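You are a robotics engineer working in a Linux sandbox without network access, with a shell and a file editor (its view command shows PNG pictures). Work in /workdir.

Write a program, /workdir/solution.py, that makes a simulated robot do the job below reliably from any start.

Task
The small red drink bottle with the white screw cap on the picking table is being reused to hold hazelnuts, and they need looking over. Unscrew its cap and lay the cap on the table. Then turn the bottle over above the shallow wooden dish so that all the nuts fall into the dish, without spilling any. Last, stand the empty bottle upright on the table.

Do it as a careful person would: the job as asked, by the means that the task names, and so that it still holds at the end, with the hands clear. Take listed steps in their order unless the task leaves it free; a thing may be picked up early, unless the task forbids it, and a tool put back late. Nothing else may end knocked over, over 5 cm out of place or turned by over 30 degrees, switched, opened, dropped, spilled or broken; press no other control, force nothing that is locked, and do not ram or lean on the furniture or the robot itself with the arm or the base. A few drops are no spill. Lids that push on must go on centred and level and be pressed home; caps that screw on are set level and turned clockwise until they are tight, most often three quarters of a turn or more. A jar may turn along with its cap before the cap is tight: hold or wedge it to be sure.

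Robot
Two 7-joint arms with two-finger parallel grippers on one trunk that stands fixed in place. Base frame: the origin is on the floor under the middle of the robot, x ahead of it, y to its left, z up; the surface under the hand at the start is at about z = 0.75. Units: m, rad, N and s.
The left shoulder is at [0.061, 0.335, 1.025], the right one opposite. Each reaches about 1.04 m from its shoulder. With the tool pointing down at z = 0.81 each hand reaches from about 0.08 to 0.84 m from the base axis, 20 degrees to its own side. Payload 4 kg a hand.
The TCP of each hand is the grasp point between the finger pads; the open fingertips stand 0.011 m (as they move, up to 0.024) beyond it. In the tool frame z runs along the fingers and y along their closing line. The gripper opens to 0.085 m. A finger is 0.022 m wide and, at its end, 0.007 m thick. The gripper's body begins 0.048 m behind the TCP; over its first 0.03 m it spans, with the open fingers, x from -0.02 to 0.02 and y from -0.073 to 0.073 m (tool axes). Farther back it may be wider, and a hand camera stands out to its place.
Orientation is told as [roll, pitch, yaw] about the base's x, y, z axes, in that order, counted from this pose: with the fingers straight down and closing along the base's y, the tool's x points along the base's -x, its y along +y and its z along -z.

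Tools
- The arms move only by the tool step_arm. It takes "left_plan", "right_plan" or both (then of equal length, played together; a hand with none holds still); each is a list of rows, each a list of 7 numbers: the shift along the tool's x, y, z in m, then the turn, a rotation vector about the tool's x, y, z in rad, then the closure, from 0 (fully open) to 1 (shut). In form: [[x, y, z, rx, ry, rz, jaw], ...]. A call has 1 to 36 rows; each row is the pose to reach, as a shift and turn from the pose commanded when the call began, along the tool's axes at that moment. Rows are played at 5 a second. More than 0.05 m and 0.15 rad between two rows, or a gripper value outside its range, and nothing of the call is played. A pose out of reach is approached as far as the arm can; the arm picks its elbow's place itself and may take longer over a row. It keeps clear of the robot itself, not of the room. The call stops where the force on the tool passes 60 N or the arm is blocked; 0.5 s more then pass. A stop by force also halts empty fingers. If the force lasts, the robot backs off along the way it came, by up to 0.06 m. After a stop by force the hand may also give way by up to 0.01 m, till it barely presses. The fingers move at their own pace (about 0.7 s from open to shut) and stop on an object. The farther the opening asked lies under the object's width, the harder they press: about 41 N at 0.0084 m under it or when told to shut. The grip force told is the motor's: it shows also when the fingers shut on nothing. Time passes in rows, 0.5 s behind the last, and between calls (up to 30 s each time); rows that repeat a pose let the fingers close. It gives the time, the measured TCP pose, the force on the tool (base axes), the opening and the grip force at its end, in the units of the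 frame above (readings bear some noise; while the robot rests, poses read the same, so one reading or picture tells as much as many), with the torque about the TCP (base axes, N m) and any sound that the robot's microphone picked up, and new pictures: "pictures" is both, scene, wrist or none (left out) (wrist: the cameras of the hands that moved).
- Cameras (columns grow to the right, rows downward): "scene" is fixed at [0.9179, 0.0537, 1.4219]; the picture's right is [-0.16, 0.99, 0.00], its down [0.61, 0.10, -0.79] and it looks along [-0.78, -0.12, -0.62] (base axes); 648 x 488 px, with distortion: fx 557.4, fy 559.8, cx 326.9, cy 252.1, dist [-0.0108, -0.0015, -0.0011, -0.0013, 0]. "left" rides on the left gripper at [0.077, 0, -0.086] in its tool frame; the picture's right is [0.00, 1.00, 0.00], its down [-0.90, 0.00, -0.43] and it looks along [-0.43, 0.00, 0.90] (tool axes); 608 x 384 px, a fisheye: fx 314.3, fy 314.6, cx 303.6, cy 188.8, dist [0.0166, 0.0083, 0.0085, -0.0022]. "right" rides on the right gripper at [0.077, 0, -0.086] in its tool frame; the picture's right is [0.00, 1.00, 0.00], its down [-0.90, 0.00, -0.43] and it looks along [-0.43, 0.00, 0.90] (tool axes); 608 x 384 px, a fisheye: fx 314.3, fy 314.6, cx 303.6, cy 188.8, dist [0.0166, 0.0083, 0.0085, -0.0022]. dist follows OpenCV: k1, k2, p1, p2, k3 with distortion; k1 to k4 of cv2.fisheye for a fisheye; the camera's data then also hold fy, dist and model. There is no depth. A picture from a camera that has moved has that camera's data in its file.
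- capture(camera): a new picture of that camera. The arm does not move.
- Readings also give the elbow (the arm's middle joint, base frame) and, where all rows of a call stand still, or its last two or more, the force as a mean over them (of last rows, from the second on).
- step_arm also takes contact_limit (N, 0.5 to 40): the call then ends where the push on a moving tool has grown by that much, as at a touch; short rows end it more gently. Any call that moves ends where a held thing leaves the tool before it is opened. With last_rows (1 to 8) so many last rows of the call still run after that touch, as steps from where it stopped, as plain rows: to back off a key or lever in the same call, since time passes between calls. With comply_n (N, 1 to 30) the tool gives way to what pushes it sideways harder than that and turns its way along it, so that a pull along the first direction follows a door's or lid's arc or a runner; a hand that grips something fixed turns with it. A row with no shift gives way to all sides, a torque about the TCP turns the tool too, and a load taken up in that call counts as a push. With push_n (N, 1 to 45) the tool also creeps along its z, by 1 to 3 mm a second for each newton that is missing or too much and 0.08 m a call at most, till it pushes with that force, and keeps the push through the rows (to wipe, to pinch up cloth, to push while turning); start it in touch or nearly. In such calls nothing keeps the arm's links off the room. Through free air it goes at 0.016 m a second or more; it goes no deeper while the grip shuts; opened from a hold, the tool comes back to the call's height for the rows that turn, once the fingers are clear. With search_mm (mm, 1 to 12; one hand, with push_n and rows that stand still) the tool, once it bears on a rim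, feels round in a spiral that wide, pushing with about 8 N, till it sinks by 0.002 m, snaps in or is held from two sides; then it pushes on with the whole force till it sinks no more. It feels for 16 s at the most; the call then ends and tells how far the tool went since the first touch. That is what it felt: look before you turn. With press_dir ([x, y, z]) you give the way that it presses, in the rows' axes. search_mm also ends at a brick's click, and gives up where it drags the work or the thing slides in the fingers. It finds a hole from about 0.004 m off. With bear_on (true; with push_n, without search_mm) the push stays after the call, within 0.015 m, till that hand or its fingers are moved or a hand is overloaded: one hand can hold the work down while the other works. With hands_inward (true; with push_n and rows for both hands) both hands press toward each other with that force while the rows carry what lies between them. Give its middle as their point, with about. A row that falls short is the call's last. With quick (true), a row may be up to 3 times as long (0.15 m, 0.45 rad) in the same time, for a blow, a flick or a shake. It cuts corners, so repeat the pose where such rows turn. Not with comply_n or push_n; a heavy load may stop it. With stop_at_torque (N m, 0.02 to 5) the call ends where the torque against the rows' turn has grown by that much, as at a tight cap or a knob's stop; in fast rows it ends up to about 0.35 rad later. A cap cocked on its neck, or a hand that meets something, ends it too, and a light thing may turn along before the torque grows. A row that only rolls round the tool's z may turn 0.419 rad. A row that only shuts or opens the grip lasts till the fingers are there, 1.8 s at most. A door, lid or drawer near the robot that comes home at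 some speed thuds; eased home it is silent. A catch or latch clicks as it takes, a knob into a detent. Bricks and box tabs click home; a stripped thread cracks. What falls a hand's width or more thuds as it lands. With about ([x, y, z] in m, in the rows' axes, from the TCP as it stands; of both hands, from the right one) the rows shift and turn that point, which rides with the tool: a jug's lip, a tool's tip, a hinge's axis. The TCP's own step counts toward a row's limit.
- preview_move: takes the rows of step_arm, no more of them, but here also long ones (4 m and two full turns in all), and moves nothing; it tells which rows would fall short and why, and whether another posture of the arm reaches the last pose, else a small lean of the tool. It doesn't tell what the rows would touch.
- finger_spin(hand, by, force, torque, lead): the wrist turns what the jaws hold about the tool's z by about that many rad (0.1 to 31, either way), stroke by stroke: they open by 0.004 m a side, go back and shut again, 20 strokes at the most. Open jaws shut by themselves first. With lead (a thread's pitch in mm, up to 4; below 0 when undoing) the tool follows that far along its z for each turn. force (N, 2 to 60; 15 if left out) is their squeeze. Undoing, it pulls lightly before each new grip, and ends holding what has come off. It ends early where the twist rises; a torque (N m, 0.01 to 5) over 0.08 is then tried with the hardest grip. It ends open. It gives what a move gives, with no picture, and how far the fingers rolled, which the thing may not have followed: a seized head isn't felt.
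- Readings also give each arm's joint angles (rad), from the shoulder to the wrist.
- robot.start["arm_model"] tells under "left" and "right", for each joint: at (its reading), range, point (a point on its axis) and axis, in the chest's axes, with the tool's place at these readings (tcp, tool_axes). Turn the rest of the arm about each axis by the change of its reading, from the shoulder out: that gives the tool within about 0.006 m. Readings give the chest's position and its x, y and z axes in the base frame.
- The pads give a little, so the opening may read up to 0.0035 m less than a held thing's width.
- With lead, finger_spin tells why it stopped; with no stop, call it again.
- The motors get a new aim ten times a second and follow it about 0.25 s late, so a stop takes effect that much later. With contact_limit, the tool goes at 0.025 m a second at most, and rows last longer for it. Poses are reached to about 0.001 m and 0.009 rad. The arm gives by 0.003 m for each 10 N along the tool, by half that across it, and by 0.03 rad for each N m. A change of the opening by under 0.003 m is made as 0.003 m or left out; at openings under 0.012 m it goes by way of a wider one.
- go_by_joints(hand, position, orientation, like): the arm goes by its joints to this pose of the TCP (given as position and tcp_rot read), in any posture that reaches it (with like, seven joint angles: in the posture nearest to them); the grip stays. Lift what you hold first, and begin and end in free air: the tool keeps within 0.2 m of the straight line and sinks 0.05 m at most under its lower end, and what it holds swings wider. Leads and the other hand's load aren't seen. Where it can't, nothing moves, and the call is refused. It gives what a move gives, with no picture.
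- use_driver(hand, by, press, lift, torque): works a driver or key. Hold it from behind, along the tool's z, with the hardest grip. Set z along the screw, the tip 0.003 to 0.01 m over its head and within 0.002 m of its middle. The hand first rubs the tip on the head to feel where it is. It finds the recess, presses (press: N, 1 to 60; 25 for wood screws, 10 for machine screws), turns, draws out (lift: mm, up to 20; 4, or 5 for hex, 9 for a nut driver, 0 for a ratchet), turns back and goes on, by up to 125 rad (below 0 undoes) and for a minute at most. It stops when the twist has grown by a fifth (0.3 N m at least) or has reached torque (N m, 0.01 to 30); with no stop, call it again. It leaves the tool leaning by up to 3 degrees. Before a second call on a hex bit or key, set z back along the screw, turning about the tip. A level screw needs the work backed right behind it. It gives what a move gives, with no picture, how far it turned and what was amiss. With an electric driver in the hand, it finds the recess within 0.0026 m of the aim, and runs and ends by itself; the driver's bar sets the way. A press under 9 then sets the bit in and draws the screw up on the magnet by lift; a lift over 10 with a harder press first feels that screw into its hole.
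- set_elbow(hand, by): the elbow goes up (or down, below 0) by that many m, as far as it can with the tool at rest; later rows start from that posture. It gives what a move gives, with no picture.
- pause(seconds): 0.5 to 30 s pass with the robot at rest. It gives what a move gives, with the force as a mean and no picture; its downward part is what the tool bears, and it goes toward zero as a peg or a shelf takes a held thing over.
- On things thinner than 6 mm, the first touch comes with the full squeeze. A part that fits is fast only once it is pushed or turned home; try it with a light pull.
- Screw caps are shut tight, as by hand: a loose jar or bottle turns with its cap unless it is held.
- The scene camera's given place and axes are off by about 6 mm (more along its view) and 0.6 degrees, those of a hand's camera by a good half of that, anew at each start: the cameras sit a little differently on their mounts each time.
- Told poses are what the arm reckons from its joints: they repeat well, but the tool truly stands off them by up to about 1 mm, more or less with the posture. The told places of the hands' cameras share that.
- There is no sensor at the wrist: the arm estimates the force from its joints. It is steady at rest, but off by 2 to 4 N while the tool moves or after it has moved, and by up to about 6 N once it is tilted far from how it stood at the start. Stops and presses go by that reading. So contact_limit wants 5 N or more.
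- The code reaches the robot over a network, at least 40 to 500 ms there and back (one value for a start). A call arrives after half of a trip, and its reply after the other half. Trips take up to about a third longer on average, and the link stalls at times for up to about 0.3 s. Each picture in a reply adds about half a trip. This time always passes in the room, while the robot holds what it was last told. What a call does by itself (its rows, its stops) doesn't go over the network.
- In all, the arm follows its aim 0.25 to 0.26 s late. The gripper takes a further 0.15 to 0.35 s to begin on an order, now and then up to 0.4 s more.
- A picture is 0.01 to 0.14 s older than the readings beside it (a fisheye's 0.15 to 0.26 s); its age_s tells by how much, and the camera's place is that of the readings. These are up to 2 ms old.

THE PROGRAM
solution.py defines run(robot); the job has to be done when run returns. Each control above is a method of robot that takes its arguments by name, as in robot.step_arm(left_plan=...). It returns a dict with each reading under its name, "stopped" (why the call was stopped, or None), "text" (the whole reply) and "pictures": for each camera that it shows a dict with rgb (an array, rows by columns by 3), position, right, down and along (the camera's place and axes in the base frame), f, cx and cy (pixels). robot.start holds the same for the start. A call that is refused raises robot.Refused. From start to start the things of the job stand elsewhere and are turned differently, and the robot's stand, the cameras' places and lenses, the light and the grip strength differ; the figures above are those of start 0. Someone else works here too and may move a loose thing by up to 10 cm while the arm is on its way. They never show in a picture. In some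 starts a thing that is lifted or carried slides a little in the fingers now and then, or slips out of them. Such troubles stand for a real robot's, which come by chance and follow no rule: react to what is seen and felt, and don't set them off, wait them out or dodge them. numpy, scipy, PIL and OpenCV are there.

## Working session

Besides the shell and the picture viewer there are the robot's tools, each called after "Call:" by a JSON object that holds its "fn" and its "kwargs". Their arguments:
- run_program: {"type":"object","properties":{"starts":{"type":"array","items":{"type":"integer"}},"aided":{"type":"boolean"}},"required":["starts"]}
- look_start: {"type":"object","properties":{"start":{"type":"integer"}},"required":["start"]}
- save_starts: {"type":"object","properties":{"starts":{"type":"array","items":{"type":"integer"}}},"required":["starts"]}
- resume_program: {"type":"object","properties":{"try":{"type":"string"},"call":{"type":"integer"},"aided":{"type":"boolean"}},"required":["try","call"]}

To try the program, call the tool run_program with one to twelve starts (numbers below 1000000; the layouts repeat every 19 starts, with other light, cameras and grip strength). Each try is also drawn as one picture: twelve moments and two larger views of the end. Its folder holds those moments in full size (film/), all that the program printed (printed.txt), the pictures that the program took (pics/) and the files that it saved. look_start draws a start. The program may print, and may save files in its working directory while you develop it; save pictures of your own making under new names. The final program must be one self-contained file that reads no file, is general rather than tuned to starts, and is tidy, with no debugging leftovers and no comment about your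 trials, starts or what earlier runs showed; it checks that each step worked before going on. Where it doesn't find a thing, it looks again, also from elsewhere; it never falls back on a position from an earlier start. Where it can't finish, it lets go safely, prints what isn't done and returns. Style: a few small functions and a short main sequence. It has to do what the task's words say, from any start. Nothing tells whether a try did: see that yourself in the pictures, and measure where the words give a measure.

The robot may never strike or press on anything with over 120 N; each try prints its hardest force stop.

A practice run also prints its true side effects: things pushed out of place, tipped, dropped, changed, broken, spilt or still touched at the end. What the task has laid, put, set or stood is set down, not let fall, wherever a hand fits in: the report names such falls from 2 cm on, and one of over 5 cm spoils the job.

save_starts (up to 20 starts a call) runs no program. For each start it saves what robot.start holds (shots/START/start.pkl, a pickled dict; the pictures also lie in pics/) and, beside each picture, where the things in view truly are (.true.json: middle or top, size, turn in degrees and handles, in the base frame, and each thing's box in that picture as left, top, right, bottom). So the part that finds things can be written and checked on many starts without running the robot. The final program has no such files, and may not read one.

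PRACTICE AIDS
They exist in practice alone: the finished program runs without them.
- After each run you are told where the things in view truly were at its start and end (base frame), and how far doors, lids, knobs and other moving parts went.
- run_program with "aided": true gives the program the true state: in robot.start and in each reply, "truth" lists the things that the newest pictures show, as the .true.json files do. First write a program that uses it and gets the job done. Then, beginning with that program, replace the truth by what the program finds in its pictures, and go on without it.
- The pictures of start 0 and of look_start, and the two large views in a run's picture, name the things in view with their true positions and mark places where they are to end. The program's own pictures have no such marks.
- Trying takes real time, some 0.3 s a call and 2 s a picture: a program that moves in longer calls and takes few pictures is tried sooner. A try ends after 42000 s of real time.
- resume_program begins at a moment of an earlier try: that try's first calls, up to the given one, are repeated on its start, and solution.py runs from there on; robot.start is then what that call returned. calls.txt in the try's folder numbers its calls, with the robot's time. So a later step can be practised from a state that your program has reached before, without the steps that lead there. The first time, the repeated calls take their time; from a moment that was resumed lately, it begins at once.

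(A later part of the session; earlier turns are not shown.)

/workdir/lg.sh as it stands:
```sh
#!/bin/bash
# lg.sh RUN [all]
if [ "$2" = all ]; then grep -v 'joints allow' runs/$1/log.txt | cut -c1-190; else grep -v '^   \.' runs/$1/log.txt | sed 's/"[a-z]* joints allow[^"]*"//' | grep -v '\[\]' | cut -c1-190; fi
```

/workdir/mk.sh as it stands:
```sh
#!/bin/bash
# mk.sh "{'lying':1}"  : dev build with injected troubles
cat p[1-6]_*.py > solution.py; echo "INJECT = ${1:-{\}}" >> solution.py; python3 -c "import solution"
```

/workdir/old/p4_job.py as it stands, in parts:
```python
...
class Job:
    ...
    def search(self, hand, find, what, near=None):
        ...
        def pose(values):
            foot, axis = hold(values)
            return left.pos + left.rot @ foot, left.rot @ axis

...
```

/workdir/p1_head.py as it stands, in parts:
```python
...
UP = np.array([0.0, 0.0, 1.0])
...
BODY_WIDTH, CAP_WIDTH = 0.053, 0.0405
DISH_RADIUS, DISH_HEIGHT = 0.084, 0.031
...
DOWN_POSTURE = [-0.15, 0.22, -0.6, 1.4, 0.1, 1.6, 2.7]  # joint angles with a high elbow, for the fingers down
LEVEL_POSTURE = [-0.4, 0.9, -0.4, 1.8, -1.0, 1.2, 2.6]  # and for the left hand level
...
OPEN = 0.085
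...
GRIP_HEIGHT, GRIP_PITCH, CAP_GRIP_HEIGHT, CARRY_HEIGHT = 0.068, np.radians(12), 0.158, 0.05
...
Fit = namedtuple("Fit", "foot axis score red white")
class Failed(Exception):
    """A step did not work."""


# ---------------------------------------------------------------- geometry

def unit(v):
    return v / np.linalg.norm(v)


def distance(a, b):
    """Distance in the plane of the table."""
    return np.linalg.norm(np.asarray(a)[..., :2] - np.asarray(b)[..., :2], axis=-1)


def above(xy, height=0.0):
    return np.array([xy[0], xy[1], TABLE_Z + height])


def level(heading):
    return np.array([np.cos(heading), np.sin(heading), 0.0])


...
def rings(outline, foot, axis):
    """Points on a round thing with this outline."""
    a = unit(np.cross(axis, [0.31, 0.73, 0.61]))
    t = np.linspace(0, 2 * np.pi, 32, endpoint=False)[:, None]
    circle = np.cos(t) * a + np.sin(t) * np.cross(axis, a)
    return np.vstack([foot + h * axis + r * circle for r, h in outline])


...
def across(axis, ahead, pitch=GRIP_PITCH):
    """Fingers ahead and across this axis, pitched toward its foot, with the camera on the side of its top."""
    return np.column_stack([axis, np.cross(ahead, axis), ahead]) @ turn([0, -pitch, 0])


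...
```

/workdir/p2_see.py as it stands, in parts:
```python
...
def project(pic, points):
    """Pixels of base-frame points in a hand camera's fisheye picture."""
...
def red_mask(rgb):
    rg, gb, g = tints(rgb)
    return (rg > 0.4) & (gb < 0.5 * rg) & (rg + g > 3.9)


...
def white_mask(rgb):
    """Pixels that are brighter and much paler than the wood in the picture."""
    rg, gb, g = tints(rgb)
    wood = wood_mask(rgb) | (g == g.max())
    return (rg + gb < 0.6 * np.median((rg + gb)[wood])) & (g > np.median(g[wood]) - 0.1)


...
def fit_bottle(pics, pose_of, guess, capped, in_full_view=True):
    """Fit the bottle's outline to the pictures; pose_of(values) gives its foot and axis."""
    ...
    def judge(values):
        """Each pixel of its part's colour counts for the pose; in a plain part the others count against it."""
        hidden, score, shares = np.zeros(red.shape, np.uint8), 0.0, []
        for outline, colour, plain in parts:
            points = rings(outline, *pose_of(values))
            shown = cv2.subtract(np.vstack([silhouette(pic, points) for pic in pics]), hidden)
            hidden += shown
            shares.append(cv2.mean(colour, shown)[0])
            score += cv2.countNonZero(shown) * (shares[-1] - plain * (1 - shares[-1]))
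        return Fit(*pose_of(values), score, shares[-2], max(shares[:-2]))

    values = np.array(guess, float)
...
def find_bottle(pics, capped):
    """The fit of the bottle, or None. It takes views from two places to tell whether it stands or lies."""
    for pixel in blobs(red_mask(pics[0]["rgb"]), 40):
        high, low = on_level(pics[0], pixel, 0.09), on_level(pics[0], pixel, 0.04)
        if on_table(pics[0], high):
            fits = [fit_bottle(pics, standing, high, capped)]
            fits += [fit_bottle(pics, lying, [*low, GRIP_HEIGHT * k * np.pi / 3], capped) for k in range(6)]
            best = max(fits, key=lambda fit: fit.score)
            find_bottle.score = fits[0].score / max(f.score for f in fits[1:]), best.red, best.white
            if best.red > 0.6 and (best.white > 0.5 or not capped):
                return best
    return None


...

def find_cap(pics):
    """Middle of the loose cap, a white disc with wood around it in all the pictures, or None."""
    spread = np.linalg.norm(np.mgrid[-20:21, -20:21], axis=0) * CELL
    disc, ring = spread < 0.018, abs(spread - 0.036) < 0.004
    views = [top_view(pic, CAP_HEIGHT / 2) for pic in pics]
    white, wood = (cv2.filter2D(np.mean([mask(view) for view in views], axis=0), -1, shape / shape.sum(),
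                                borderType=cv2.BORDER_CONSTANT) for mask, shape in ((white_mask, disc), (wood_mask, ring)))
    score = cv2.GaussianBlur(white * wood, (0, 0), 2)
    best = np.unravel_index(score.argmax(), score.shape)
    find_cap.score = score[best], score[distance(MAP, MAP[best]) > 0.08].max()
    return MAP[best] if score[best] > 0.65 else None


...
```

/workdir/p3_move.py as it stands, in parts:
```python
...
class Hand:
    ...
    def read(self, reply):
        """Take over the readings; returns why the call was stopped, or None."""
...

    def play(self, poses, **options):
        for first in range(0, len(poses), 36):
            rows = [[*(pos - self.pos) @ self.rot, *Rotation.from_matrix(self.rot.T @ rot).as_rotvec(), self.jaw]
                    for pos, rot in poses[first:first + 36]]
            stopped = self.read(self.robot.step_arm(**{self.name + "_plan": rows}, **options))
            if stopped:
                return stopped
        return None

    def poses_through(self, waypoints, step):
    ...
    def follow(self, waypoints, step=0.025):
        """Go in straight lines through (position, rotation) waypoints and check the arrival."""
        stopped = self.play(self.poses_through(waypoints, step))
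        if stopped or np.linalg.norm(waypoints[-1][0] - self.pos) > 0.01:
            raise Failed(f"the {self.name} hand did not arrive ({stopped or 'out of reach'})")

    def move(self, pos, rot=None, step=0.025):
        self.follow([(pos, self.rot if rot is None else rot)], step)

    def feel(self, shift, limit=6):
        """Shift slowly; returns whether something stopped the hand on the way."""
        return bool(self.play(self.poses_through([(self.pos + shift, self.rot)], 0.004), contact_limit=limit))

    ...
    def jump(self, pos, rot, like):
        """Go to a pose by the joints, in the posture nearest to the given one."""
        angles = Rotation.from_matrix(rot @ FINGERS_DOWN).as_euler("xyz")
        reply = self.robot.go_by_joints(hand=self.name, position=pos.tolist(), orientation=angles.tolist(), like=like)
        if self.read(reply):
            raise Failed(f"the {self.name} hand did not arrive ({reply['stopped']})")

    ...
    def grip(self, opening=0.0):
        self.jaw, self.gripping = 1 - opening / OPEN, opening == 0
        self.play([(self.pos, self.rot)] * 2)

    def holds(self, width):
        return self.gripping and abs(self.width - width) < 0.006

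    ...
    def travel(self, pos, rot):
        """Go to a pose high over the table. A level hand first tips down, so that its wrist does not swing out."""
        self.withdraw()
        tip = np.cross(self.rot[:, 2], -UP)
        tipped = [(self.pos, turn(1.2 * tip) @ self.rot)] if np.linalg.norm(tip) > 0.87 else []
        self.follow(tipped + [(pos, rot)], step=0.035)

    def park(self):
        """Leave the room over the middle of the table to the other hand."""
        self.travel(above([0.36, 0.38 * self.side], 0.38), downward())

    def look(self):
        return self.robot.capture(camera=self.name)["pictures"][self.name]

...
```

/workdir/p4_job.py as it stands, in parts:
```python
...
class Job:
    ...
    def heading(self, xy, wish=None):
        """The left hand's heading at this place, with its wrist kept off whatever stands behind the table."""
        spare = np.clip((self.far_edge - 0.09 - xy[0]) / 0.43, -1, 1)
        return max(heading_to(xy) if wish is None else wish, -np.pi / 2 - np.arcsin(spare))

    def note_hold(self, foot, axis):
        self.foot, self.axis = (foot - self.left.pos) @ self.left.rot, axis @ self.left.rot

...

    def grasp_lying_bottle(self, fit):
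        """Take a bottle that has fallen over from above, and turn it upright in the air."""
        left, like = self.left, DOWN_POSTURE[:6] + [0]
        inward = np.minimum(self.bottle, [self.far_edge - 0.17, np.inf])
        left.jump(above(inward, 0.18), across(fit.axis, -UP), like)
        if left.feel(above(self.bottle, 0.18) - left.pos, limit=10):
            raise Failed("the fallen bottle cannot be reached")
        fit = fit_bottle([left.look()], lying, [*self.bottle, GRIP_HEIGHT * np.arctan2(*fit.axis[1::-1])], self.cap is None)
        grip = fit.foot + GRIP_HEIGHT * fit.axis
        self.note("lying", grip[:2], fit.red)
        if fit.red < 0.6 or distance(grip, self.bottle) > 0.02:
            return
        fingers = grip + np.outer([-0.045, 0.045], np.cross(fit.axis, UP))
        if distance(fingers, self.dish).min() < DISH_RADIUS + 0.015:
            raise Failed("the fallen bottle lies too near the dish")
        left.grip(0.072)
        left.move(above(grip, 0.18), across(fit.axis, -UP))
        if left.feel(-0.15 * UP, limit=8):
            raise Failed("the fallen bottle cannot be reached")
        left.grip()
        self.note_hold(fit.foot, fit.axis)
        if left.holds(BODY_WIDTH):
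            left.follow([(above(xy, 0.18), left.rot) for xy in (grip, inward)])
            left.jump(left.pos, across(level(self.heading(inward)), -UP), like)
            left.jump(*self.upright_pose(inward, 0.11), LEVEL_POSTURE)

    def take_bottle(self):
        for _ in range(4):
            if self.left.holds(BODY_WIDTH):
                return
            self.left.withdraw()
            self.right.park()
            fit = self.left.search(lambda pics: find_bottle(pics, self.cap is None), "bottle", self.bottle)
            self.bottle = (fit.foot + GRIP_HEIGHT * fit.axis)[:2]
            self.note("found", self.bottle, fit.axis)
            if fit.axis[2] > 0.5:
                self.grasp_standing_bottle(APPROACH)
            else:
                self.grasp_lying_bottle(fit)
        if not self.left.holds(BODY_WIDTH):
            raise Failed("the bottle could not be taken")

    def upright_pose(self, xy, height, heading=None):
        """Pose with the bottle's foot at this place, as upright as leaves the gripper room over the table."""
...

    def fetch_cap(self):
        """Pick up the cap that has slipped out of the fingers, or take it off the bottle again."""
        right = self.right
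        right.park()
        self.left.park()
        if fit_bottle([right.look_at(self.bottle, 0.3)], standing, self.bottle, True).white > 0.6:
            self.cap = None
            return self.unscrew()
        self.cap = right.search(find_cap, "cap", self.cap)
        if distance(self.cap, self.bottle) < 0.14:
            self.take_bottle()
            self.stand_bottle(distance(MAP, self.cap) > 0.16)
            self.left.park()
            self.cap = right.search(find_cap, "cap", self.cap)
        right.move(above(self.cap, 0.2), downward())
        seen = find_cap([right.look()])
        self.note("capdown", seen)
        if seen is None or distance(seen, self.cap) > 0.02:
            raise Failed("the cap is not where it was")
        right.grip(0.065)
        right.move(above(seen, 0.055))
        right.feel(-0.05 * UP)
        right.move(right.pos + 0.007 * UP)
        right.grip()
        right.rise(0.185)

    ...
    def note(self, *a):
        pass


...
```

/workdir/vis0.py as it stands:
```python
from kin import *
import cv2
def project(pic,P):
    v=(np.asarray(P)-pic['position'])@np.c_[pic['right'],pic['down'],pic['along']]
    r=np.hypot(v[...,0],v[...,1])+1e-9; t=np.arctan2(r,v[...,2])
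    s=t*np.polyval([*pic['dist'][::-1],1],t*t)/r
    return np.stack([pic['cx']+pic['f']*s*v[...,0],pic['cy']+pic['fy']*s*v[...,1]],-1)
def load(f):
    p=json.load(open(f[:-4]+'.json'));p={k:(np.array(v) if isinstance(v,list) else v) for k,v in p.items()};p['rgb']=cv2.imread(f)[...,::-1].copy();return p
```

```bash
cd /workdir && grep -n capture runs/018_start102/calls.txt | sed -n 14,20p | tr '\n' ' '; ls runs/018_start102/pics/*_right.png | head -8 | tr '\n' ' '; ls runs/018_start101/pics/*_right.png | head -8| tr '\n' ' ';ls runs/018_start104/pics/*_right.png | head -8| tr '\n' ' '; ls runs/018_start103/pics/*_right.png | head -10| tr '\n' ' '
```

```text
35:35 64.1 s capture 38:38 69.6 s capture 40:40 77.6 s capture 42:42 84.5 s capture 59:59 162.6 s capture 62:62 169.8 s capture 64:64 172.7 s capture runs/018_start102/pics/000_right.png runs/018_start102/pics/013_right.png runs/018_start102/pics/016_right.png runs/018_start102/pics/048_right.png runs/018_start102/pics/051_right.png runs/018_start102/pics/054_right.png runs/018_start102/pics/075_right.png runs/018_start101/pics/000_right.png runs/018_start101/pics/012_right.png runs/018_start101/pics/015_right.png runs/018_start101/pics/046_right.png runs/018_start101/pics/049_right.png runs/018_start101/pics/052_right.png runs/018_start101/pics/073_right.png runs/018_start101/pics/094_right.png runs/018_start104/pics/000_right.png runs/018_start104/pics/013_right.png runs/018_start104/pics/015_right.png runs/018_start104/pics/046_right.png runs/018_start104/pics/049_right.png runs/018_start104/pics/052_right.png runs/018_start104/pics/073_right.png runs/018_start104/pics/075_right.png runs/018_start103/pics/000_right.png runs/018_start103/pics/012_right.png runs/018_start103/pics/014_right.png runs/018_start103/pics/045_right.png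 runs/018_start103/pics/049_right.png runs/018_start103/pics/059_right.png runs/018_start103/pics/062_right.png runs/018_start103/pics/065_right.png runs/018_start103/pics/086_right.png runs/018_start103/pics/088_right.png 
```

```bash
cd /workdir && cat > t12.py <<'E'
from vis0 import *
exec(open('p1_head.py').read()+open('p2_see.py').read())
ims=[]
for f,b in (('101/pics/073',(.349,.107)),('102/pics/075',(.497,.095)),('103/pics/086',(.445,.137)),('104/pics/073',(.249,.074))):
    p=load(f'runs/018_start{f}_right.png');fit=fit_bottle([p],standing,b,True);fit2=fit_bottle([p],standing,b,False)
    print(f,np.round(fit.foot,3),round(fit.score),round(fit.red,2),round(fit.white,2),np.round(fit2.foot,3),round(fit2.score))
    c=project(p,above(b,.11)).astype(int);sl=np.s_[max(c[1]-70,0):max(c[1]-70,0)+140,c[0]-70:c[0]+70]
    ims.append(np.vstack([cv2.resize(p['rgb'][sl],(300,300),interpolation=cv2.INTER_CUBIC),cv2.resize(np.dstack([white_mask(p['rgb'])[sl]*255]*3).astype(np.uint8),(300,300))]))
cv2.imwrite('view/a.png',np.hstack(ims)[...,::-1])
E
python3 t12.py
```

```text
101/pics/073 [0.349 0.108 0.75 ] 3052 0.87 1.0 [0.347 0.108 0.75 ] 1195
102/pics/075 [0.502 0.092 0.75 ] 1395 0.95 0.65 [0.503 0.092 0.75 ] 1730
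103/pics/086 [0.444 0.135 0.75 ] 486 0.93 0.43 [0.444 0.134 0.75 ] 1223
104/pics/073 [0.251 0.071 0.75 ] -59 0.88 0.39 [0.251 0.071 0.75 ] 965
```

View /workdir/view/a.png

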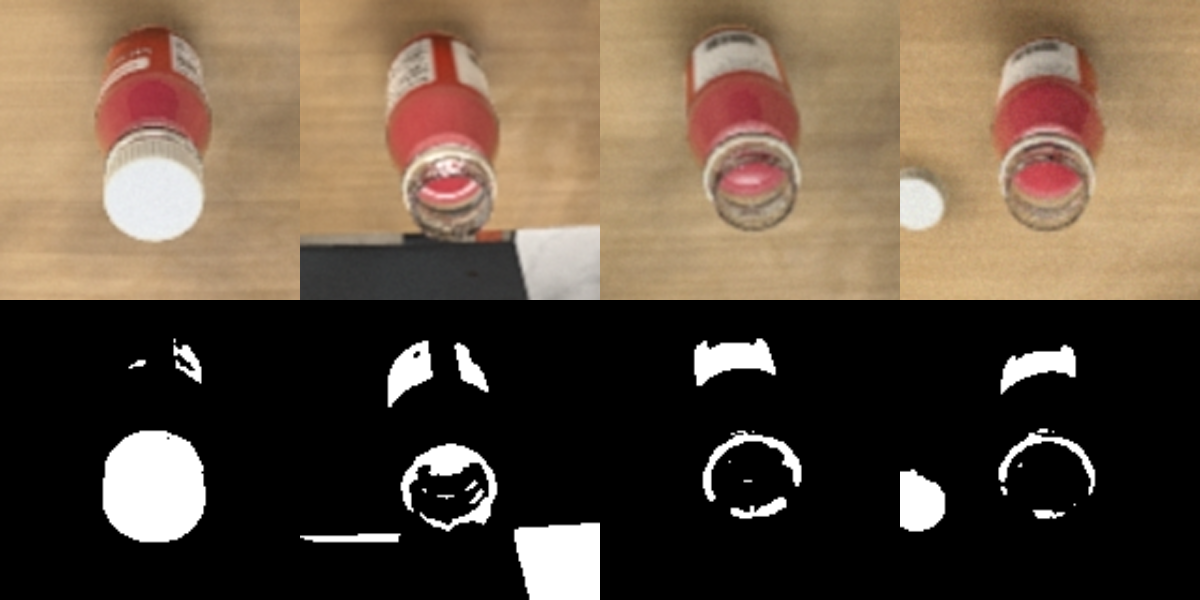

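```bash
cd /workdir && python3 - <<'E'
s=open('p2_see.py').read()
s=s.replace('''def find_cap(pics):
    """Middle of the loose cap, a white disc with wood around it in all the pictures, or None."""''','''def find_cap(pics, table):
    """Middle of the loose cap, a white disc on the table with wood around it in all the pictures, or None."""''')
s=s.replace("cv2.GaussianBlur(white * wood, (0, 0), 2)","cv2.GaussianBlur(white * wood, (0, 0), 2) * table")
s=s.replace("fits[0].score / max(f.score for f in fits[1:]), best.red","fits[0].score / max(1, *(f.score for f in fits[1:])), best.red")
open('p2_see.py','w').write(s)
s=open('p4_job.py').read()
s=s.replace("True).white > 0.6:","True).white > 0.85:")
s=s.replace('''    def fetch_cap(self):
''','''    def find_cap(self, pics):
        return find_cap(pics, self.room > 0)

    def fetch_cap(self):
''')
s=s.replace('right.search(find_cap,','right.search(self.find_cap,').replace('seen = find_cap([','seen = self.find_cap([')
open('p4_job.py','w').write(s)
E
./mk.sh "{'lying':1,'cap':[1]}"; python3 - <<'E'
import cv2,numpy as np,glob
ims=[cv2.imread(f,0) for f in sorted(glob.glob('/workdir/runs/018*/room.png'))]
cv2.imwrite('/workdir/view/a.png',np.vstack([np.hstack([np.where(i>0,np.maximum(i,60),0).astype(np.uint8) for i in ims[k:k+2]]) for k in (0,2)]))
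E
```

```text
(no output)
```

View /workdir/view/a.png

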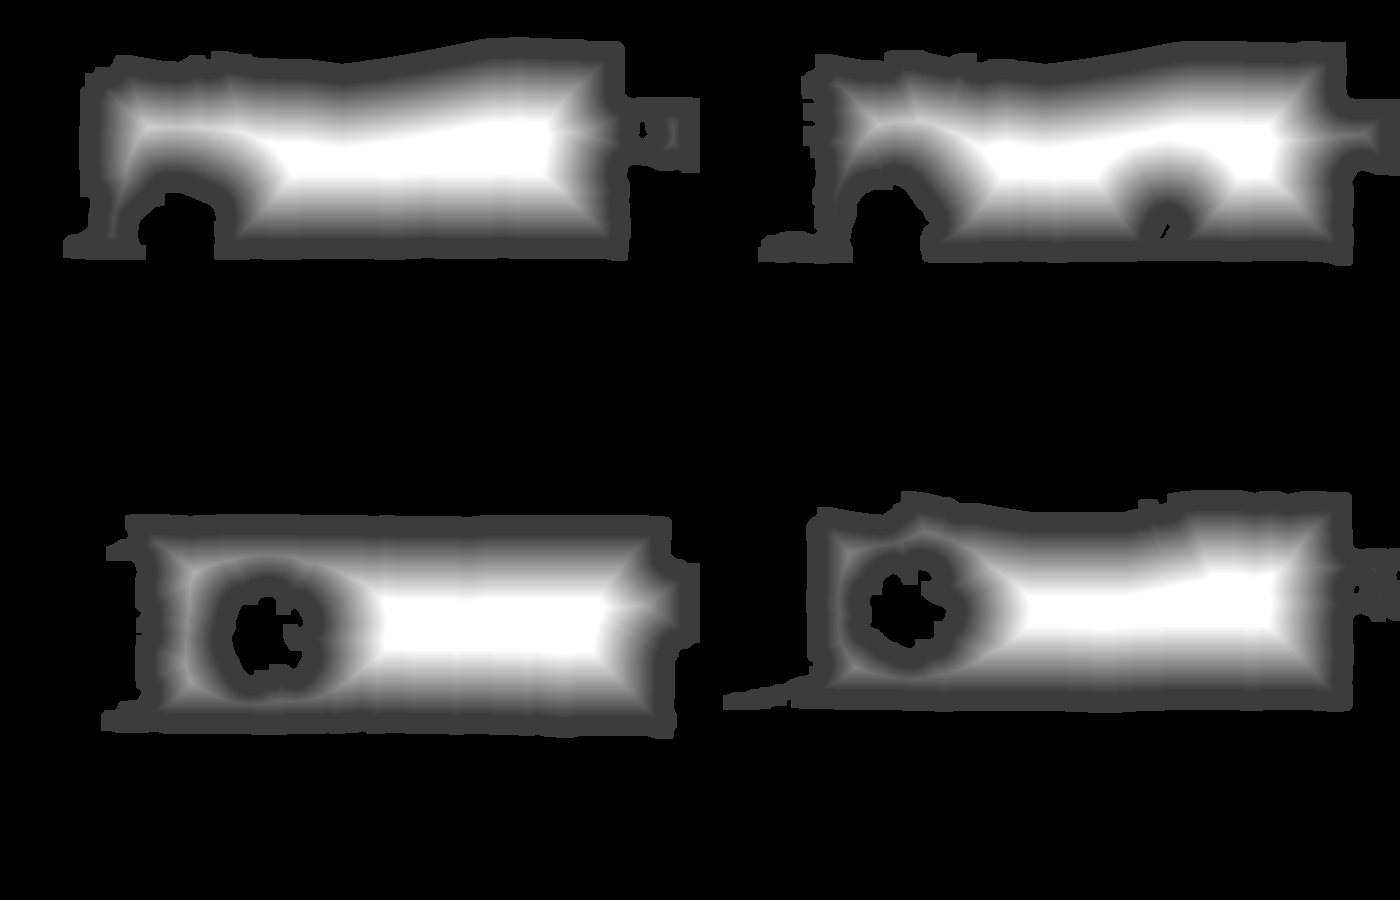

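Call:
{"fn": "run_program", "kwargs": {"starts": [105,106,107,108], "aided": true}}

```text
start 105: the program ran to its end; ended at 353 s after 160 calls; force stops 0; side effects: smoothie bottle tipped; picture: runs/019_start105/film.png
truly, at the start (base frame, m): smoothie bottle middle [0.315, 0.071, 0.824], turned 109.0 degrees; picking table top [0.4, -0.19, 0.75], turned 90.0 degrees; walnut dish middle [0.472, -0.298, 0.765], turned -143.0 degrees; lid middle [0.315, 0.071, 0.894], turned 109.0 degrees; cafe order carton right flap middle [0.4, -0.488, 0.862], turned to 250.1 degrees (shut 0.0, open 190.0)
truly, at the end (base frame, m): smoothie bottle middle [0.505, -0.177, 0.778], turned 104.0 degrees; picking table top [0.4, -0.19, 0.75], turned 90.0 degrees; walnut dish middle [0.472, -0.299, 0.765], turned -143.0 degrees; cafe order carton right flap middle [0.4, -0.488, 0.862], turned to 250.1 degrees (shut 0.0, open 190.0); cafe order carton rear flap middle [0.249, -0.68, 0.867], turned to 250.1 degrees (shut 0.0, open 190.0); cafe order carton middle [0.4, -0.68, 0.835], turned 90.0 degrees; cafe order carton front flap middle [0.552, -0.68, 0.867], turned to 250.1 degrees (shut 0.0, open 190.0)
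truly, parts that move: cafe order carton right flap turns from 0 (shut) to 190 (open) degrees: 250.1 at the start, 250.1 to 250.1 on the way, 250.1 at the end; cafe order carton rear flap turns from 0 (shut) to 190 (open) degrees: 250.1 at the start, 250.1 to 250.1 on the way, 250.1 at the end; cafe order carton front flap turns from 0 (shut) to 190 (open) degrees: 250.1 at the start, 250.1 to 250.1 on the way, 250.1 at the end
Trouble: injected drop
Trouble: injected drop
Trouble: the left hand did not arrive (out of reach)
Trouble: the left hand did not arrive (out of reach)
Trouble: the left hand did not arrive (out of reach)
Trouble: the left hand did not arrive (out of reach)
Trouble: the left hand did not arrive (out of reach)
Not done: stand the bottle on the table
elbow 1.1459 changed [0.45, 0.05] ## call 40 step_arm ['heard: thud'] 0.0525 0.0848 ## injected drop ## injected drop

start 106: the program ran to its end; ended at 388 s after 179 calls; force stops 0; side effects: none; picture: runs/019_start106/film.png
truly, at the start (base frame, m): smoothie bottle middle [0.526, -0.053, 0.824], turned 84.0 degrees; picking table top [0.4, -0.19, 0.75], turned 90.0 degrees; walnut dish middle [0.323, -0.245, 0.765], turned 86.0 degrees; lid middle [0.526, -0.053, 0.894], turned 84.0 degrees; cafe order carton right flap middle [0.4, -0.488, 0.862], turned to 250.1 degrees (shut 0.0, open 190.0); cafe order carton front flap middle [0.552, -0.68, 0.867], turned to 250.1 degrees (shut 0.0, open 190.0)
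truly, at the end (base frame, m): smoothie bottle middle [0.292, -0.09, 0.824], turned 151.0 degrees; picking table top [0.4, -0.19, 0.75], turned 90.0 degrees; walnut dish middle [0.323, -0.246, 0.765], turned 86.0 degrees; cafe order carton right flap middle [0.4, -0.488, 0.862], turned to 250.1 degrees (shut 0.0, open 190.0); cafe order carton rear flap middle [0.249, -0.68, 0.867], turned to 250.1 degrees (shut 0.0, open 190.0); cafe order carton middle [0.4, -0.68, 0.835], turned 90.0 degrees; cafe order carton front flap middle [0.552, -0.68, 0.867], turned to 250.1 degrees (shut 0.0, open 190.0)
truly, parts that move: cafe order carton right flap turns from 0 (shut) to 190 (open) degrees: 250.1 at the start, 250.1 to 250.1 on the way, 250.1 at the end; cafe order carton front flap turns from 0 (shut) to 190 (open) degrees: 250.1 at the start, 250.1 to 250.1 on the way, 250.1 at the end; cafe order carton rear flap turns from 0 (shut) to 190 (open) degrees: 250.1 at the start, 250.1 to 250.1 on the way, 250.1 at the end; roller conveyor thirteenth roller turns from 0 (shut) to 360 (open) degrees: 0 at the start, 0 to 0 on the way, 0 at the end; roller conveyor fourteenth roller turns from 0 (shut) to 360 (open) degrees: 0 at the start, 0 to 0 on the way, 0 at the end; roller conveyor twelfth roller turns from 0 (shut) to 360 (open) degrees: 0 at the start, 0 to 0 on the way, 0 at the end; roller conveyor eleventh roller turns from 0 (shut) to 360 (open) degrees: 0 at the start, 0 to 0 on the way, 0 at the end; roller conveyor tenth roller turns from 0 (shut) to 360 (open) degrees: 0 at the start, 0 to 0 on the way, 0 at the end
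Trouble: injected drop
Trouble: injected drop
Done.
elbow 1.0678 changed [0.4, 0.06] ## call 40 step_arm ['heard: thud'] 0.0515 0.085 ## injected drop ## injected drop

start 107: the program ran to its end; ended at 296 s after 128 calls; force stops 0; side effects: smoothie bottle tipped; smoothie bottle was dropped, not set down; picture: runs/019_start107/film.png
truly, at the start (base frame, m): smoothie bottle middle [0.297, 0.194, 0.824], turned -52.0 degrees; picking table top [0.45, -0.19, 0.75], turned 90.0 degrees; walnut dish middle [0.58, 0.042, 0.765], turned -34.0 degrees; lid middle [0.297, 0.194, 0.894], turned -52.0 degrees; cafe order carton right flap middle [0.45, -0.488, 0.862], turned to 250.1 degrees (shut 0.0, open 190.0)
truly, at the end (base frame, m): smoothie bottle middle [0.623, 0.194, 0.777], turned -34.0 degrees; picking table top [0.45, -0.19, 0.75], turned 90.0 degrees; walnut dish middle [0.58, 0.04, 0.765], turned -34.0 degrees; cafe order carton right flap middle [0.45, -0.488, 0.862], turned to 250.1 degrees (shut 0.0, open 190.0); cafe order carton rear flap middle [0.299, -0.68, 0.867], turned to 250.1 degrees (shut 0.0, open 190.0); cafe order carton middle [0.45, -0.68, 0.835], turned 90.0 degrees
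truly, parts that move: cafe order carton right flap turns from 0 (shut) to 190 (open) degrees: 250.1 at the start, 250.1 to 250.1 on the way, 250.1 at the end; cafe order carton rear flap turns from 0 (shut) to 190 (open) degrees: 250.1 at the start, 250.1 to 250.1 on the way, 250.1 at the end; roller conveyor thirteenth roller turns from 0 (shut) to 360 (open) degrees: 0 at the start, 0 to 0 on the way, 0 at the end
Trouble: injected drop
Trouble: injected drop
Trouble: row 1 steps farther than a row can; nothing moved
Trouble: the left hand did not arrive (out of reach)
Trouble: the left hand did not arrive (out of reach)
Trouble: the left hand did not arrive (out of reach)
Trouble: the left hand did not arrive (out of reach)
Not done: stand the bottle on the table
elbow 1.1479 changed [0.32, 0.04] ## call 40 step_arm ['heard: thud'] 0.0511 0.085 ## injected drop ## dish moved [0.58, 0.042, 0.765] [0.58, 0.04, 0.765] call 110

start 108: the program ran to its end; ended at 458 s after 204 calls; force stops 0; side effects: smoothie bottle tipped; picture: runs/019_start108/film.png
truly, at the start (base frame, m): smoothie bottle middle [0.581, 0.215, 0.824], turned 18.0 degrees; picking table top [0.45, -0.19, 0.75], turned 90.0 degrees; walnut dish middle [0.585, -0.053, 0.765], turned 14.0 degrees; lid middle [0.581, 0.215, 0.894], turned 18.0 degrees; platform lift release valve middle [0.746, 0.38, 0.89], turned to 0.0 degrees (shut 0.0, open 90.0); cafe order carton right flap middle [0.45, -0.488, 0.862], turned to 250.1 degrees (shut 0.0, open 190.0)
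truly, at the end (base frame, m): smoothie bottle middle [0.559, 0.057, 0.778], turned -88.0 degrees; picking table top [0.45, -0.19, 0.75], turned 90.0 degrees; walnut dish middle [0.585, -0.053, 0.765], turned 14.0 degrees; cafe order carton right flap middle [0.45, -0.488, 0.862], turned to 250.1 degrees (shut 0.0, open 190.0); cafe order carton rear flap middle [0.299, -0.68, 0.867], turned to 250.1 degrees (shut 0.0, open 190.0); cafe order carton middle [0.45, -0.68, 0.835], turned 90.0 degrees
truly, parts that move: platform lift release valve turns from 0 (shut) to 90 (open) degrees: 0 at the start, 0 to 0 on the way, 0 at the end; cafe order carton right flap turns from 0 (shut) to 190 (open) degrees: 250.1 at the start, 250.1 to 250.1 on the way, 250.1 at the end; cafe order carton rear flap turns from 0 (shut) to 190 (open) degrees: 250.1 at the start, 250.1 to 250.1 on the way, 250.1 at the end; roller conveyor fourteenth roller turns from 0 (shut) to 360 (open) degrees: 0 at the start, 0 to 0 on the way, 0 at the end; roller conveyor twelfth roller turns from 0 (shut) to 360 (open) degrees: 0 at the start, 0 to 0 on the way, 0 at the end; roller conveyor eleventh roller turns from 0 (shut) to 360 (open) degrees: 0 at the start, 0 to 0 on the way, 0 at the end; roller conveyor thirteenth roller turns from 0 (shut) to 360 (open) degrees: 0 at the start, 0 to 0 on the way, 0 at the end
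Trouble: injected drop
Trouble: injected drop
Trouble: the fallen bottle lies too near the dish
Trouble: the fallen bottle lies too near the dish
Trouble: the fallen bottle lies too near the dish
Trouble: the fallen bottle lies too near the dish
Trouble: the fallen bottle lies too near the dish
Not done: stand the bottle on the table
elbow 1.166 changed [0.36, 0.04] ## call 51 step_arm ['heard: thud'] 0.0533 0.0853 ## injected drop ## injected drop
```

```bash
cd /workdir; for s in 105 107; do echo == $s; ./lg.sh 019_start$s all | tac | sed '/injected drop/q' | tac | head -14 | cut -c1-190; grep -m2 'out of reach' runs/019_start$s/log.txt | cut -c1-420; done; ./lg.sh 019_start106 | tail -12;  ./lg.sh 019_start108 | tail -5
```

```text
== 105
## injected drop
   . 145 step_arm 327.5 L [46.04 -8.2  83.47] 0.0853 [-0.5, -0.7, -0.5] R [ 41.18 -43.13 105.03] 0.0853 [-0.2, 0.4, -0.2] e 1.268
   . 146 step_arm 329.2 L [44.64 -1.89 86.27] 0.0853 [-0.8, -0.2, -0.3] R [ 41.18 -43.13 105.03] 0.0853 [-0.2, 0.4, -0.2] e 1.295
   . 147 step_arm 331.1 L [ 44.68  -1.97 100.03] 0.0853 [1.1, -0.8, -0.9] R [ 41.18 -43.13 105.03] 0.0853 [-0.1, 0.3, -0.2] e 1.4
   . 148 step_arm 332.8 L [44.69 -1.92 99.97] 0.0853 [0.9, -0.7, 0.1] R [ 35.95 -38.01 112.99] 0.0853 [0.2, -1.1, 0.7] e 1.4002
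   . 149 step_arm 340.7 L [ 31.45   6.15 111.17] 0.0853 [-0.6, -0.4, -0.8] R [ 35.96 -38.02 112.97] 0.0853 [-0.2, -0.1, 0.2] e 1.3609
## call 150 step_arm ["left hand out of reach, approached as far as the arm can: row 2 (row 2: the arm would meet the robot's body; short by 0.003 m and 0.052 rad)"] 0.0853 0.0853
   . 150 step_arm 341.8 L [ 30.68   6.6  111.92] 0.0853 [-0.4, 0.4, 0.7] R [ 35.96 -38.03 112.97] 0.0853 [-0.3, -0.2, 0.2] e 1.3569
   . 151 step_arm 342.9 L [ 30.68   6.63 111.92] 0.0853 [-1.0, 0.2, 1.3] R [ 36.02 -38.02 112.98] 0.0853 [-0.6, 0.2, 1.0] e 1.3582
## call 152 step_arm ["left hand out of reach, approached as far as the arm can: row 1 (row 1: the arm would meet the robot's body; short by 0.006 m and 0.087 rad)"] 0.0853 0.0853
   . 152 step_arm 343.8 L [ 30.68   6.63 111.92] 0.0853 [-1.1, 0.2, 1.3] R [ 36.06 -38.01 112.99] 0.0853 [-0.6, 0.5, 1.2] e 1.3571
   . 153 step_arm 344.7 L [ 30.68   6.63 111.92] 0.0853 [-1.0, 0.2, 1.1] R [ 36.05 -38.01 112.99] 0.0853 [-0.6, 0.5, 1.1] e 1.3579
## call 154 step_arm ["left hand out of reach, approached as far as the arm can: row 1 (row 1: the arm would meet the robot's body; short by 0.006 m and 0.087 rad)"] 0.0853 0.0853
   . 154 step_arm 345.6 L [ 30.68   6.63 111.92] 0.0853 [-1.0, 0.0, 1.4] R [ 36.05 -38.01 112.99] 0.0853 [-0.6, 0.4, 1.2] e 1.3569
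## call 150 step_arm ["left hand out of reach, approached as far as the arm can: row 2 (row 2: the arm would meet the robot's body; short by 0.003 m and 0.052 rad)"] 0.0853 0.0853
## call 152 step_arm ["left hand out of reach, approached as far as the arm can: row 1 (row 1: the arm would meet the robot's body; short by 0.006 m and 0.087 rad)"] 0.0853 0.0853
== 107
## injected drop
   . 113 step_arm 269.7 L [55.86 24.52 83.53] 0.085 [1.0, 1.0, 2.2] R [ 51.71  -9.14 104.87] 0.085 [0.7, 1.1, 0.1] e 1.2542
   . 114 step_arm 271.6 L [51.32 29.19 86.27] 0.085 [0.2, 1.0, 1.5] R [ 51.7   -9.13 104.87] 0.085 [0.7, 1.0, 0.1] e 1.286
   . 115 step_arm 273.5 L [ 51.34  29.21 100.03] 0.085 [1.5, -0.6, 2.3] R [ 51.71  -9.14 104.87] 0.085 [1.0, 0.9, 0.0] e 1.4011
   . 116 step_arm 276.2 L [51.35 29.19 99.97] 0.085 [1.5, -0.9, 1.6] R [ 35.82 -38.   113.08] 0.085 [1.2, -0.6, 2.3] e 1.4
## call 117 step_arm ['left hand out of reach, approached as far as the arm can: row 31 (row 31: joint 7 at its end (1 is at the shoulder); short by 0.013 m and 0.105 rad)'] 0.085 0.085
   . 117 step_arm 283.3 L [ 31.43  16.39 109.13] 0.085 [0.6, 1.4, 1.7] R [ 35.87 -37.95 113.06] 0.085 [1.4, -1.2, 1.3] e 1.4462
   . 118 step_arm 285.2 L [ 31.45  16.41 109.12] 0.085 [0.8, 1.5, 1.5] R [ 36.1  -37.81 112.93] 0.085 [1.7, -0.9, 2.2] e 1.4462
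## call 119 step_arm ['left hand out of reach, approached as far as the arm can: row 1 (row 1: joint 7 at its end (1 is at the shoulder); short by 0.013 m and 0.105 rad)'] 0.085 0.085
   . 119 step_arm 286.2 L [ 31.45  16.4  109.12] 0.085 [1.5, -0.1, -0.1] R [ 36.09 -37.86 112.94] 0.085 [1.6, -1.3, 2.0] e 1.446
   . 120 step_arm 287.2 L [ 31.45  16.4  109.12] 0.085 [1.3, 0.1, 0.1] R [ 36.05 -38.07 113.04] 0.085 [1.1, -1.2, 1.7] e 1.446
## call 121 step_arm ['left hand out of reach, approached as far as the arm can: row 1 (row 1: joint 7 at its end (1 is at the shoulder); short by 0.013 m and 0.105 rad)'] 0.085 0.085
   . 121 step_arm 288.2 L [ 31.43  16.38 109.22] 0.085 [1.6, -0.1, 0.4] R [ 36.04 -38.07 113.03] 0.085 [1.2, -1.2, 1.7] e 1.4459
   . 122 step_arm 289.2 L [ 31.43  16.38 109.22] 0.085 [1.6, -0.1, 0.3] R [ 35.93 -37.94 112.91] 0.085 [0.3, -1.1, 1.7] e 1.4462
## call 117 step_arm ['left hand out of reach, approached as far as the arm can: row 31 (row 31: joint 7 at its end (1 is at the shoulder); short by 0.013 m and 0.105 rad)'] 0.085 0.085
## call 119 step_arm ['left hand out of reach, approached as far as the arm can: row 1 (row 1: joint 7 at its end (1 is at the shoulder); short by 0.013 m and 0.105 rad)'] 0.085 0.085
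  dish 134 [-1. -1.] [0.75 0.16] 
  over 135 est [ 0. -0. -1.] 14 err mm [-2.  0. -1.] tilt 165 163 q [ 0.6  1.1 -0.2  1.8 -1.9  1.2 -0.2]
  hold 138 est [-2. -0. -0.] 14 err mm [ 1.  0. -1.] tilt 54 53 q [ 0.8  0.9  0.3  2.1 -1.8  1.4  2. ] 0.98
  dish 138 [-1. -1.] [0.9  0.16] 
## injected drop
  found 156 [-4.4  0.3] [0.16 0.83 0.  ] [0.288, -0.098, 0.778] [ 0.91 -0.42  0.  ]
  lying 159 [-7.9  1.3] [0.98 0.  ] [0.288, -0.098, 0.778] 0.9551108707409411
  dish 169 [-1. -2.] [0.9  0.16] 
  dish 171 [-1.  0.] [0.89 0.16] 
  hold 172 est [ 1. -0.  4.] 12 err mm [ 1. -0. -1.] tilt 0 0 q [-0.1  1.3 -0.7  1.8 -0.9  0.8  2.6]
 down 173 foot mm -1
  final 177 [-0.2  1.7] [0.96 0.  ] 
  lying 183 [-31.2  -0.2] [0.98 0.  ] [0.559, 0.057, 0.778] 0.7585452556740497
  found 189 [-35.1  -0.8] [0.31 0.76 0.  ] [0.559, 0.057, 0.778] [-1.    0.03  0.  ]
  lying 192 [-32.   -0.1] [0.98 0.  ] [0.559, 0.057, 0.778] 0.7427714129841789
  found 198 [-34.8  -0.9] [0.32 0.76 0.  ] [0.559, 0.057, 0.778] [-1.    0.01  0.  ]
  lying 201 [-31.9  -0.1] [0.98 0.  ] [0.559, 0.057, 0.778] 0.7435967302452317
```

```bash
cd /workdir && ls runs/019_start108/pics/*_left.png | tail -4; cat > t13.py <<'E'
from vis0 import *
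import glob
exec(open('p1_head.py').read()+open('p2_see.py').read())
fs=sorted(glob.glob('runs/019_start108/pics/*_left.png'))[-3:]
ps=[load(f) for f in fs]
for pics in (ps[:2],ps[2:]):
  for k in range(6):
    f=fit_bottle(pics,lying,[.559,.057,GRIP_HEIGHT*k*np.pi/3],False);print(k,np.round(f.foot+.074*f.axis,3),np.round(f.axis,2),round(f.score),round(f.red,2))
ims=[]
for p in ps:
    c=project(p,np.array([.559,.057,.778])).astype(int);sl=np.s_[max(c[1]-100,0):max(c[1]-100,0)+200,c[0]-100:c[0]+100]
    m=np.dstack([red_mask(p['rgb'])|white_mask(p['rgb'])]+[white_mask(p['rgb'])]*2).astype(np.uint8)*255
    ims.append(np.vstack([cv2.resize(a[sl],(330,330),interpolation=cv2.INTER_CUBIC) for a in (p['rgb'],m)]))
cv2.imwrite('view/a.png',np.hstack(ims)[...,::-1])
E
python3 t13.py
```

```text
runs/019_start108/pics/225_left.png
runs/019_start108/pics/229_left.png
runs/019_start108/pics/231_left.png
runs/019_start108/pics/235_left.png
0 [0.569 0.057 0.778] [1.   0.03 0.  ] 3277 0.69
1 [0.569 0.056 0.778] [1. 0. 0.] 3292 0.69
2 [0.518 0.056 0.778] [-1.    0.01  0.  ] 3530 0.76
3 [0.518 0.056 0.778] [-1.    0.01  0.  ] 3538 0.76
4 [0.518 0.056 0.778] [-1.    0.01  0.  ] 3535 0.76
5 [0.569 0.056 0.778] [1. 0. 0.] 3296 0.69
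0 [0.568 0.058 0.778] [1.   0.03 0.  ] 5912 0.61
1 [0.568 0.058 0.778] [1.   0.04 0.  ] 5906 0.61
2 [0.522 0.057 0.778] [-1.    0.04  0.  ] 6313 0.76
3 [0.521 0.057 0.778] [-1.    0.02  0.  ] 6306 0.75
4 [0.521 0.057 0.778] [-1.    0.02  0.  ] 6297 0.75
5 [0.568 0.057 0.778] [1.   0.03 0.  ] 5922 0.61
```

View /workdir/view/a.png

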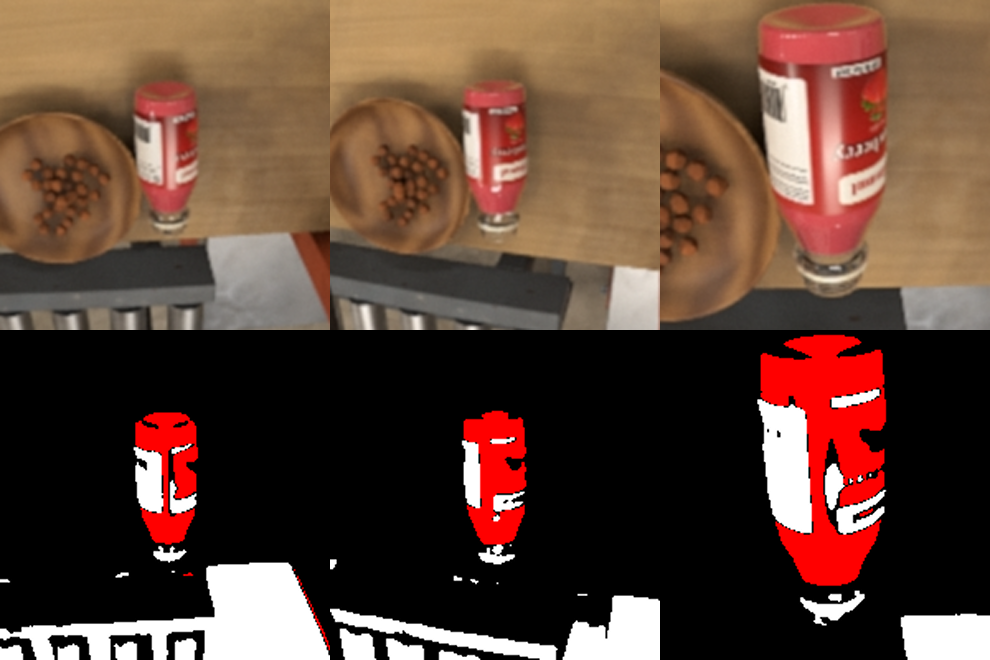

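```bash
cd /workdir && python3 - <<'E'
def sub(f,*pairs):
    s=open(f).read()
    for a,b in pairs:
        assert s.count(a)==1,(f,a)
        s=s.replace(a,b)
    open(f,'w').write(s)
sub('p1_head.py',('''    """A step did not work."""
''','''    """A step did not work."""


class OutOfReach(Failed):
    """The arm fell short of a pose."""
'''))
sub('p2_see.py',('''        hidden, score, shares = np.zeros(red.shape, np.uint8), 0.0, []
        for outline, colour, plain in parts:
            points = rings(outline, *pose_of(values))
''','''        foot, axis = pose_of(values)
        nearest_first = 1 if (pics[0]["position"] - foot) @ axis > 0.09 else -1
        hidden, score, shares = np.zeros(red.shape, np.uint8), 0.0, []
        for outline, colour, plain in parts[::nearest_first]:
            points = rings(outline, foot, axis)
'''),('''        return Fit(*pose_of(values), score, shares[-2], max(shares[:-2]))
''','''        *top_shares, breast_share, _ = shares[::nearest_first]
        return Fit(foot, axis, score, breast_share, max(top_shares))
'''))
sub('p3_move.py',('''        for first in range(0, len(poses), 36):
            rows = [[*(pos - self.pos) @ self.rot, *Rotation.from_matrix(self.rot.T @ rot).as_rotvec(), self.jaw]
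                    for pos, rot in poses[first:first + 36]]
            stopped = self.read(self.robot.step_arm(**{self.name + "_plan": rows}, **options))
            if stopped:
                return stopped
        return None
''','''        """Go through the poses; returns why the hand was stopped, or None once it has arrived."""
        for first in range(0, len(poses), 36):
            part = poses[first:first + 36]
            rows = [[*self.way_to(*pose), self.jaw] for pose in part]
            stopped = self.read(self.robot.step_arm(**{self.name + "_plan": rows}, **options))
            if stopped:
                return stopped
            if np.linalg.norm(self.way_to(*part[-1]) / np.repeat([0.01, 0.08], 3)) > 1:
                raise OutOfReach(f"a pose is out of the {self.name} hand's reach")
        return None
'''),('''    def play(self''','''    def way_to(self, pos, rot):
        """Shift and turn to a pose, in the tool's axes."""
        return np.concatenate([(pos - self.pos) @ self.rot, Rotation.from_matrix(self.rot.T @ rot).as_rotvec()])

    def play(self'''),
('''        if stopped or np.linalg.norm(waypoints[-1][0] - self.pos) > 0.01:
            raise Failed(f"the {self.name} hand did not arrive ({stopped or 'out of reach'})")
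''','''        if stopped:
            raise Failed(f"the {self.name} hand did not arrive ({stopped})")
'''),
('''        self.follow(tipped + [(pos, rot)], step=0.035)
''','''        try:
            self.follow(tipped + [(pos, rot)], step=0.035)
        except OutOfReach:
            self.jump(pos, rot, DOWN_POSTURE)
'''))
s=open('p4_job.py').read()
a=s.index('    def grasp_lying_bottle');b=s.index('    def take_bottle')
s=s[:a]+'''    def place_to_pinch(self, fit):
        """Where along the lying bottle the fingers miss the dish's rim, and how far they open there."""
        for along, opening in ((GRIP_HEIGHT, 0.072), (0.135, 0.056), (0.015, 0.072)):
            fingers = fit.foot + along * fit.axis + np.outer([-1, 1], np.cross(fit.axis, UP)) * (opening / 2 + 0.009)
            if distance(fingers, self.dish).min() > DISH_RADIUS + 0.014:
                return along, opening
        raise Failed("the fallen bottle lies too near the dish")

    def grasp_lying_bottle(self, fit):
        """Take a fallen bottle from above and turn it upright in the air, or first draw it away from the dish."""
        left, like = self.left, DOWN_POSTURE[:6] + [0]
        inward = np.minimum(self.bottle, [self.far_edge - 0.17, np.inf])
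        left.jump(above(inward, 0.18), across(fit.axis, -UP), like)
        if left.feel(above(self.bottle, 0.18) - left.pos, limit=10):
            raise Failed("the fallen bottle cannot be reached")
        fit = fit_bottle([left.look()], lying, [*self.bottle, GRIP_HEIGHT * np.arctan2(*fit.axis[1::-1])], self.cap is None)
        self.note("lying", (fit.foot + 0.074 * fit.axis)[:2], fit.red)
        if fit.red < 0.6 or distance(fit.foot + GRIP_HEIGHT * fit.axis, self.bottle) > 0.02:
            return
        along, opening = self.place_to_pinch(fit)
        left.grip(opening)
        left.move(above(fit.foot + along * fit.axis, 0.18), across(fit.axis, -UP))
        if left.feel(-0.15 * UP, limit=8):
            raise Failed("the fallen bottle cannot be reached")
        left.grip()
        self.note_hold(fit.foot, fit.axis)
        if along != GRIP_HEIGHT:
            left.move(above(left.pos[:2] + 0.05 * unit(self.bottle - self.dish), left.height), step=0.005)
            left.grip(OPEN)
        elif left.holds(BODY_WIDTH):
            left.follow([(above(xy, 0.18), left.rot) for xy in (left.pos, inward)])
            left.jump(left.pos, across(level(self.heading(inward)), -UP), like)
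            left.jump(*self.upright_pose(inward, 0.11), LEVEL_POSTURE)

'''+s[b:]
open('p4_job.py','w').write(s)
E
python3 t13.py; cat t_see.py | head -30; ./mk.sh "{'lying':1}"
```

```text
0 [0.557 0.056 0.778] [1.   0.03 0.  ] 4112 0.91
1 [0.557 0.056 0.778] [1.   0.01 0.  ] 4106 0.89
2 [0.518 0.056 0.778] [-1.    0.01  0.  ] 3530 0.76
3 [0.518 0.056 0.778] [-1.    0.01  0.  ] 3538 0.76
4 [0.518 0.056 0.778] [-1.    0.01  0.  ] 3535 0.76
5 [0.557 0.056 0.778] [1.   0.03 0.  ] 4109 0.91
0 [0.557 0.057 0.778] [1.   0.02 0.  ] 7654 0.94
1 [0.557 0.057 0.778] [1.   0.02 0.  ] 7650 0.93
2 [0.522 0.057 0.778] [-1.    0.04  0.  ] 6313 0.76
3 [0.521 0.057 0.778] [-1.    0.02  0.  ] 6306 0.75
4 [0.521 0.057 0.778] [-1.    0.02  0.  ] 6297 0.75
5 [0.557 0.057 0.778] [1.   0.02 0.  ] 7651 0.93
from kin import *
import time,cv2
exec(open('p1_head.py').read()+open('p2_see.py').read())
EB=[];ED=[];t0=time.time()
for s in range(59):
    st=start(s)
    for c in('left','right'):
        T={t['name']:t for t in json.load(open(f'shots/{s}/pics/000_{c}.true.json'))['things']};A=truth(s)
        pic=st['pictures'][c];b=find_bottle(pic);d=find_dish(pic)
        eb=None if b is None else b-A['smoothie bottle']['centre'][:2]; ed=None if d is None else d-A['walnut dish']['centre'][:2]
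        bb=T.get('lid',{}).get('box');db=T.get('walnut dish',{}).get('box')
        vis=lambda q:q is not None and q[0]>0 and q[2]<608 and q[1]>-5 and q[3]<245
        if eb is not None: EB.append([*eb,*find_bottle.score])
        if ed is not None: ED.append([*ed,*find_dish.score])
        if (eb is None and vis(bb)) or (eb is not None and np.linalg.norm(eb)>0.011): print(s,c,'bottle',eb,bb,np.array(find_bottle.score))
        if (ed is None and vis(db)) or (ed is not None and np.linalg.norm(ed)>0.017): print(s,c,'dish',ed,db,np.array(find_dish.score))
EB=np.array(EB);ED=np.array(ED);print(len(EB),EB.mean(0),EB.std(0),EB.min(0),len(ED),ED.mean(0),ED.std(0),ED.min(0),ED.max(0),(time.time()-t0)/118)
```

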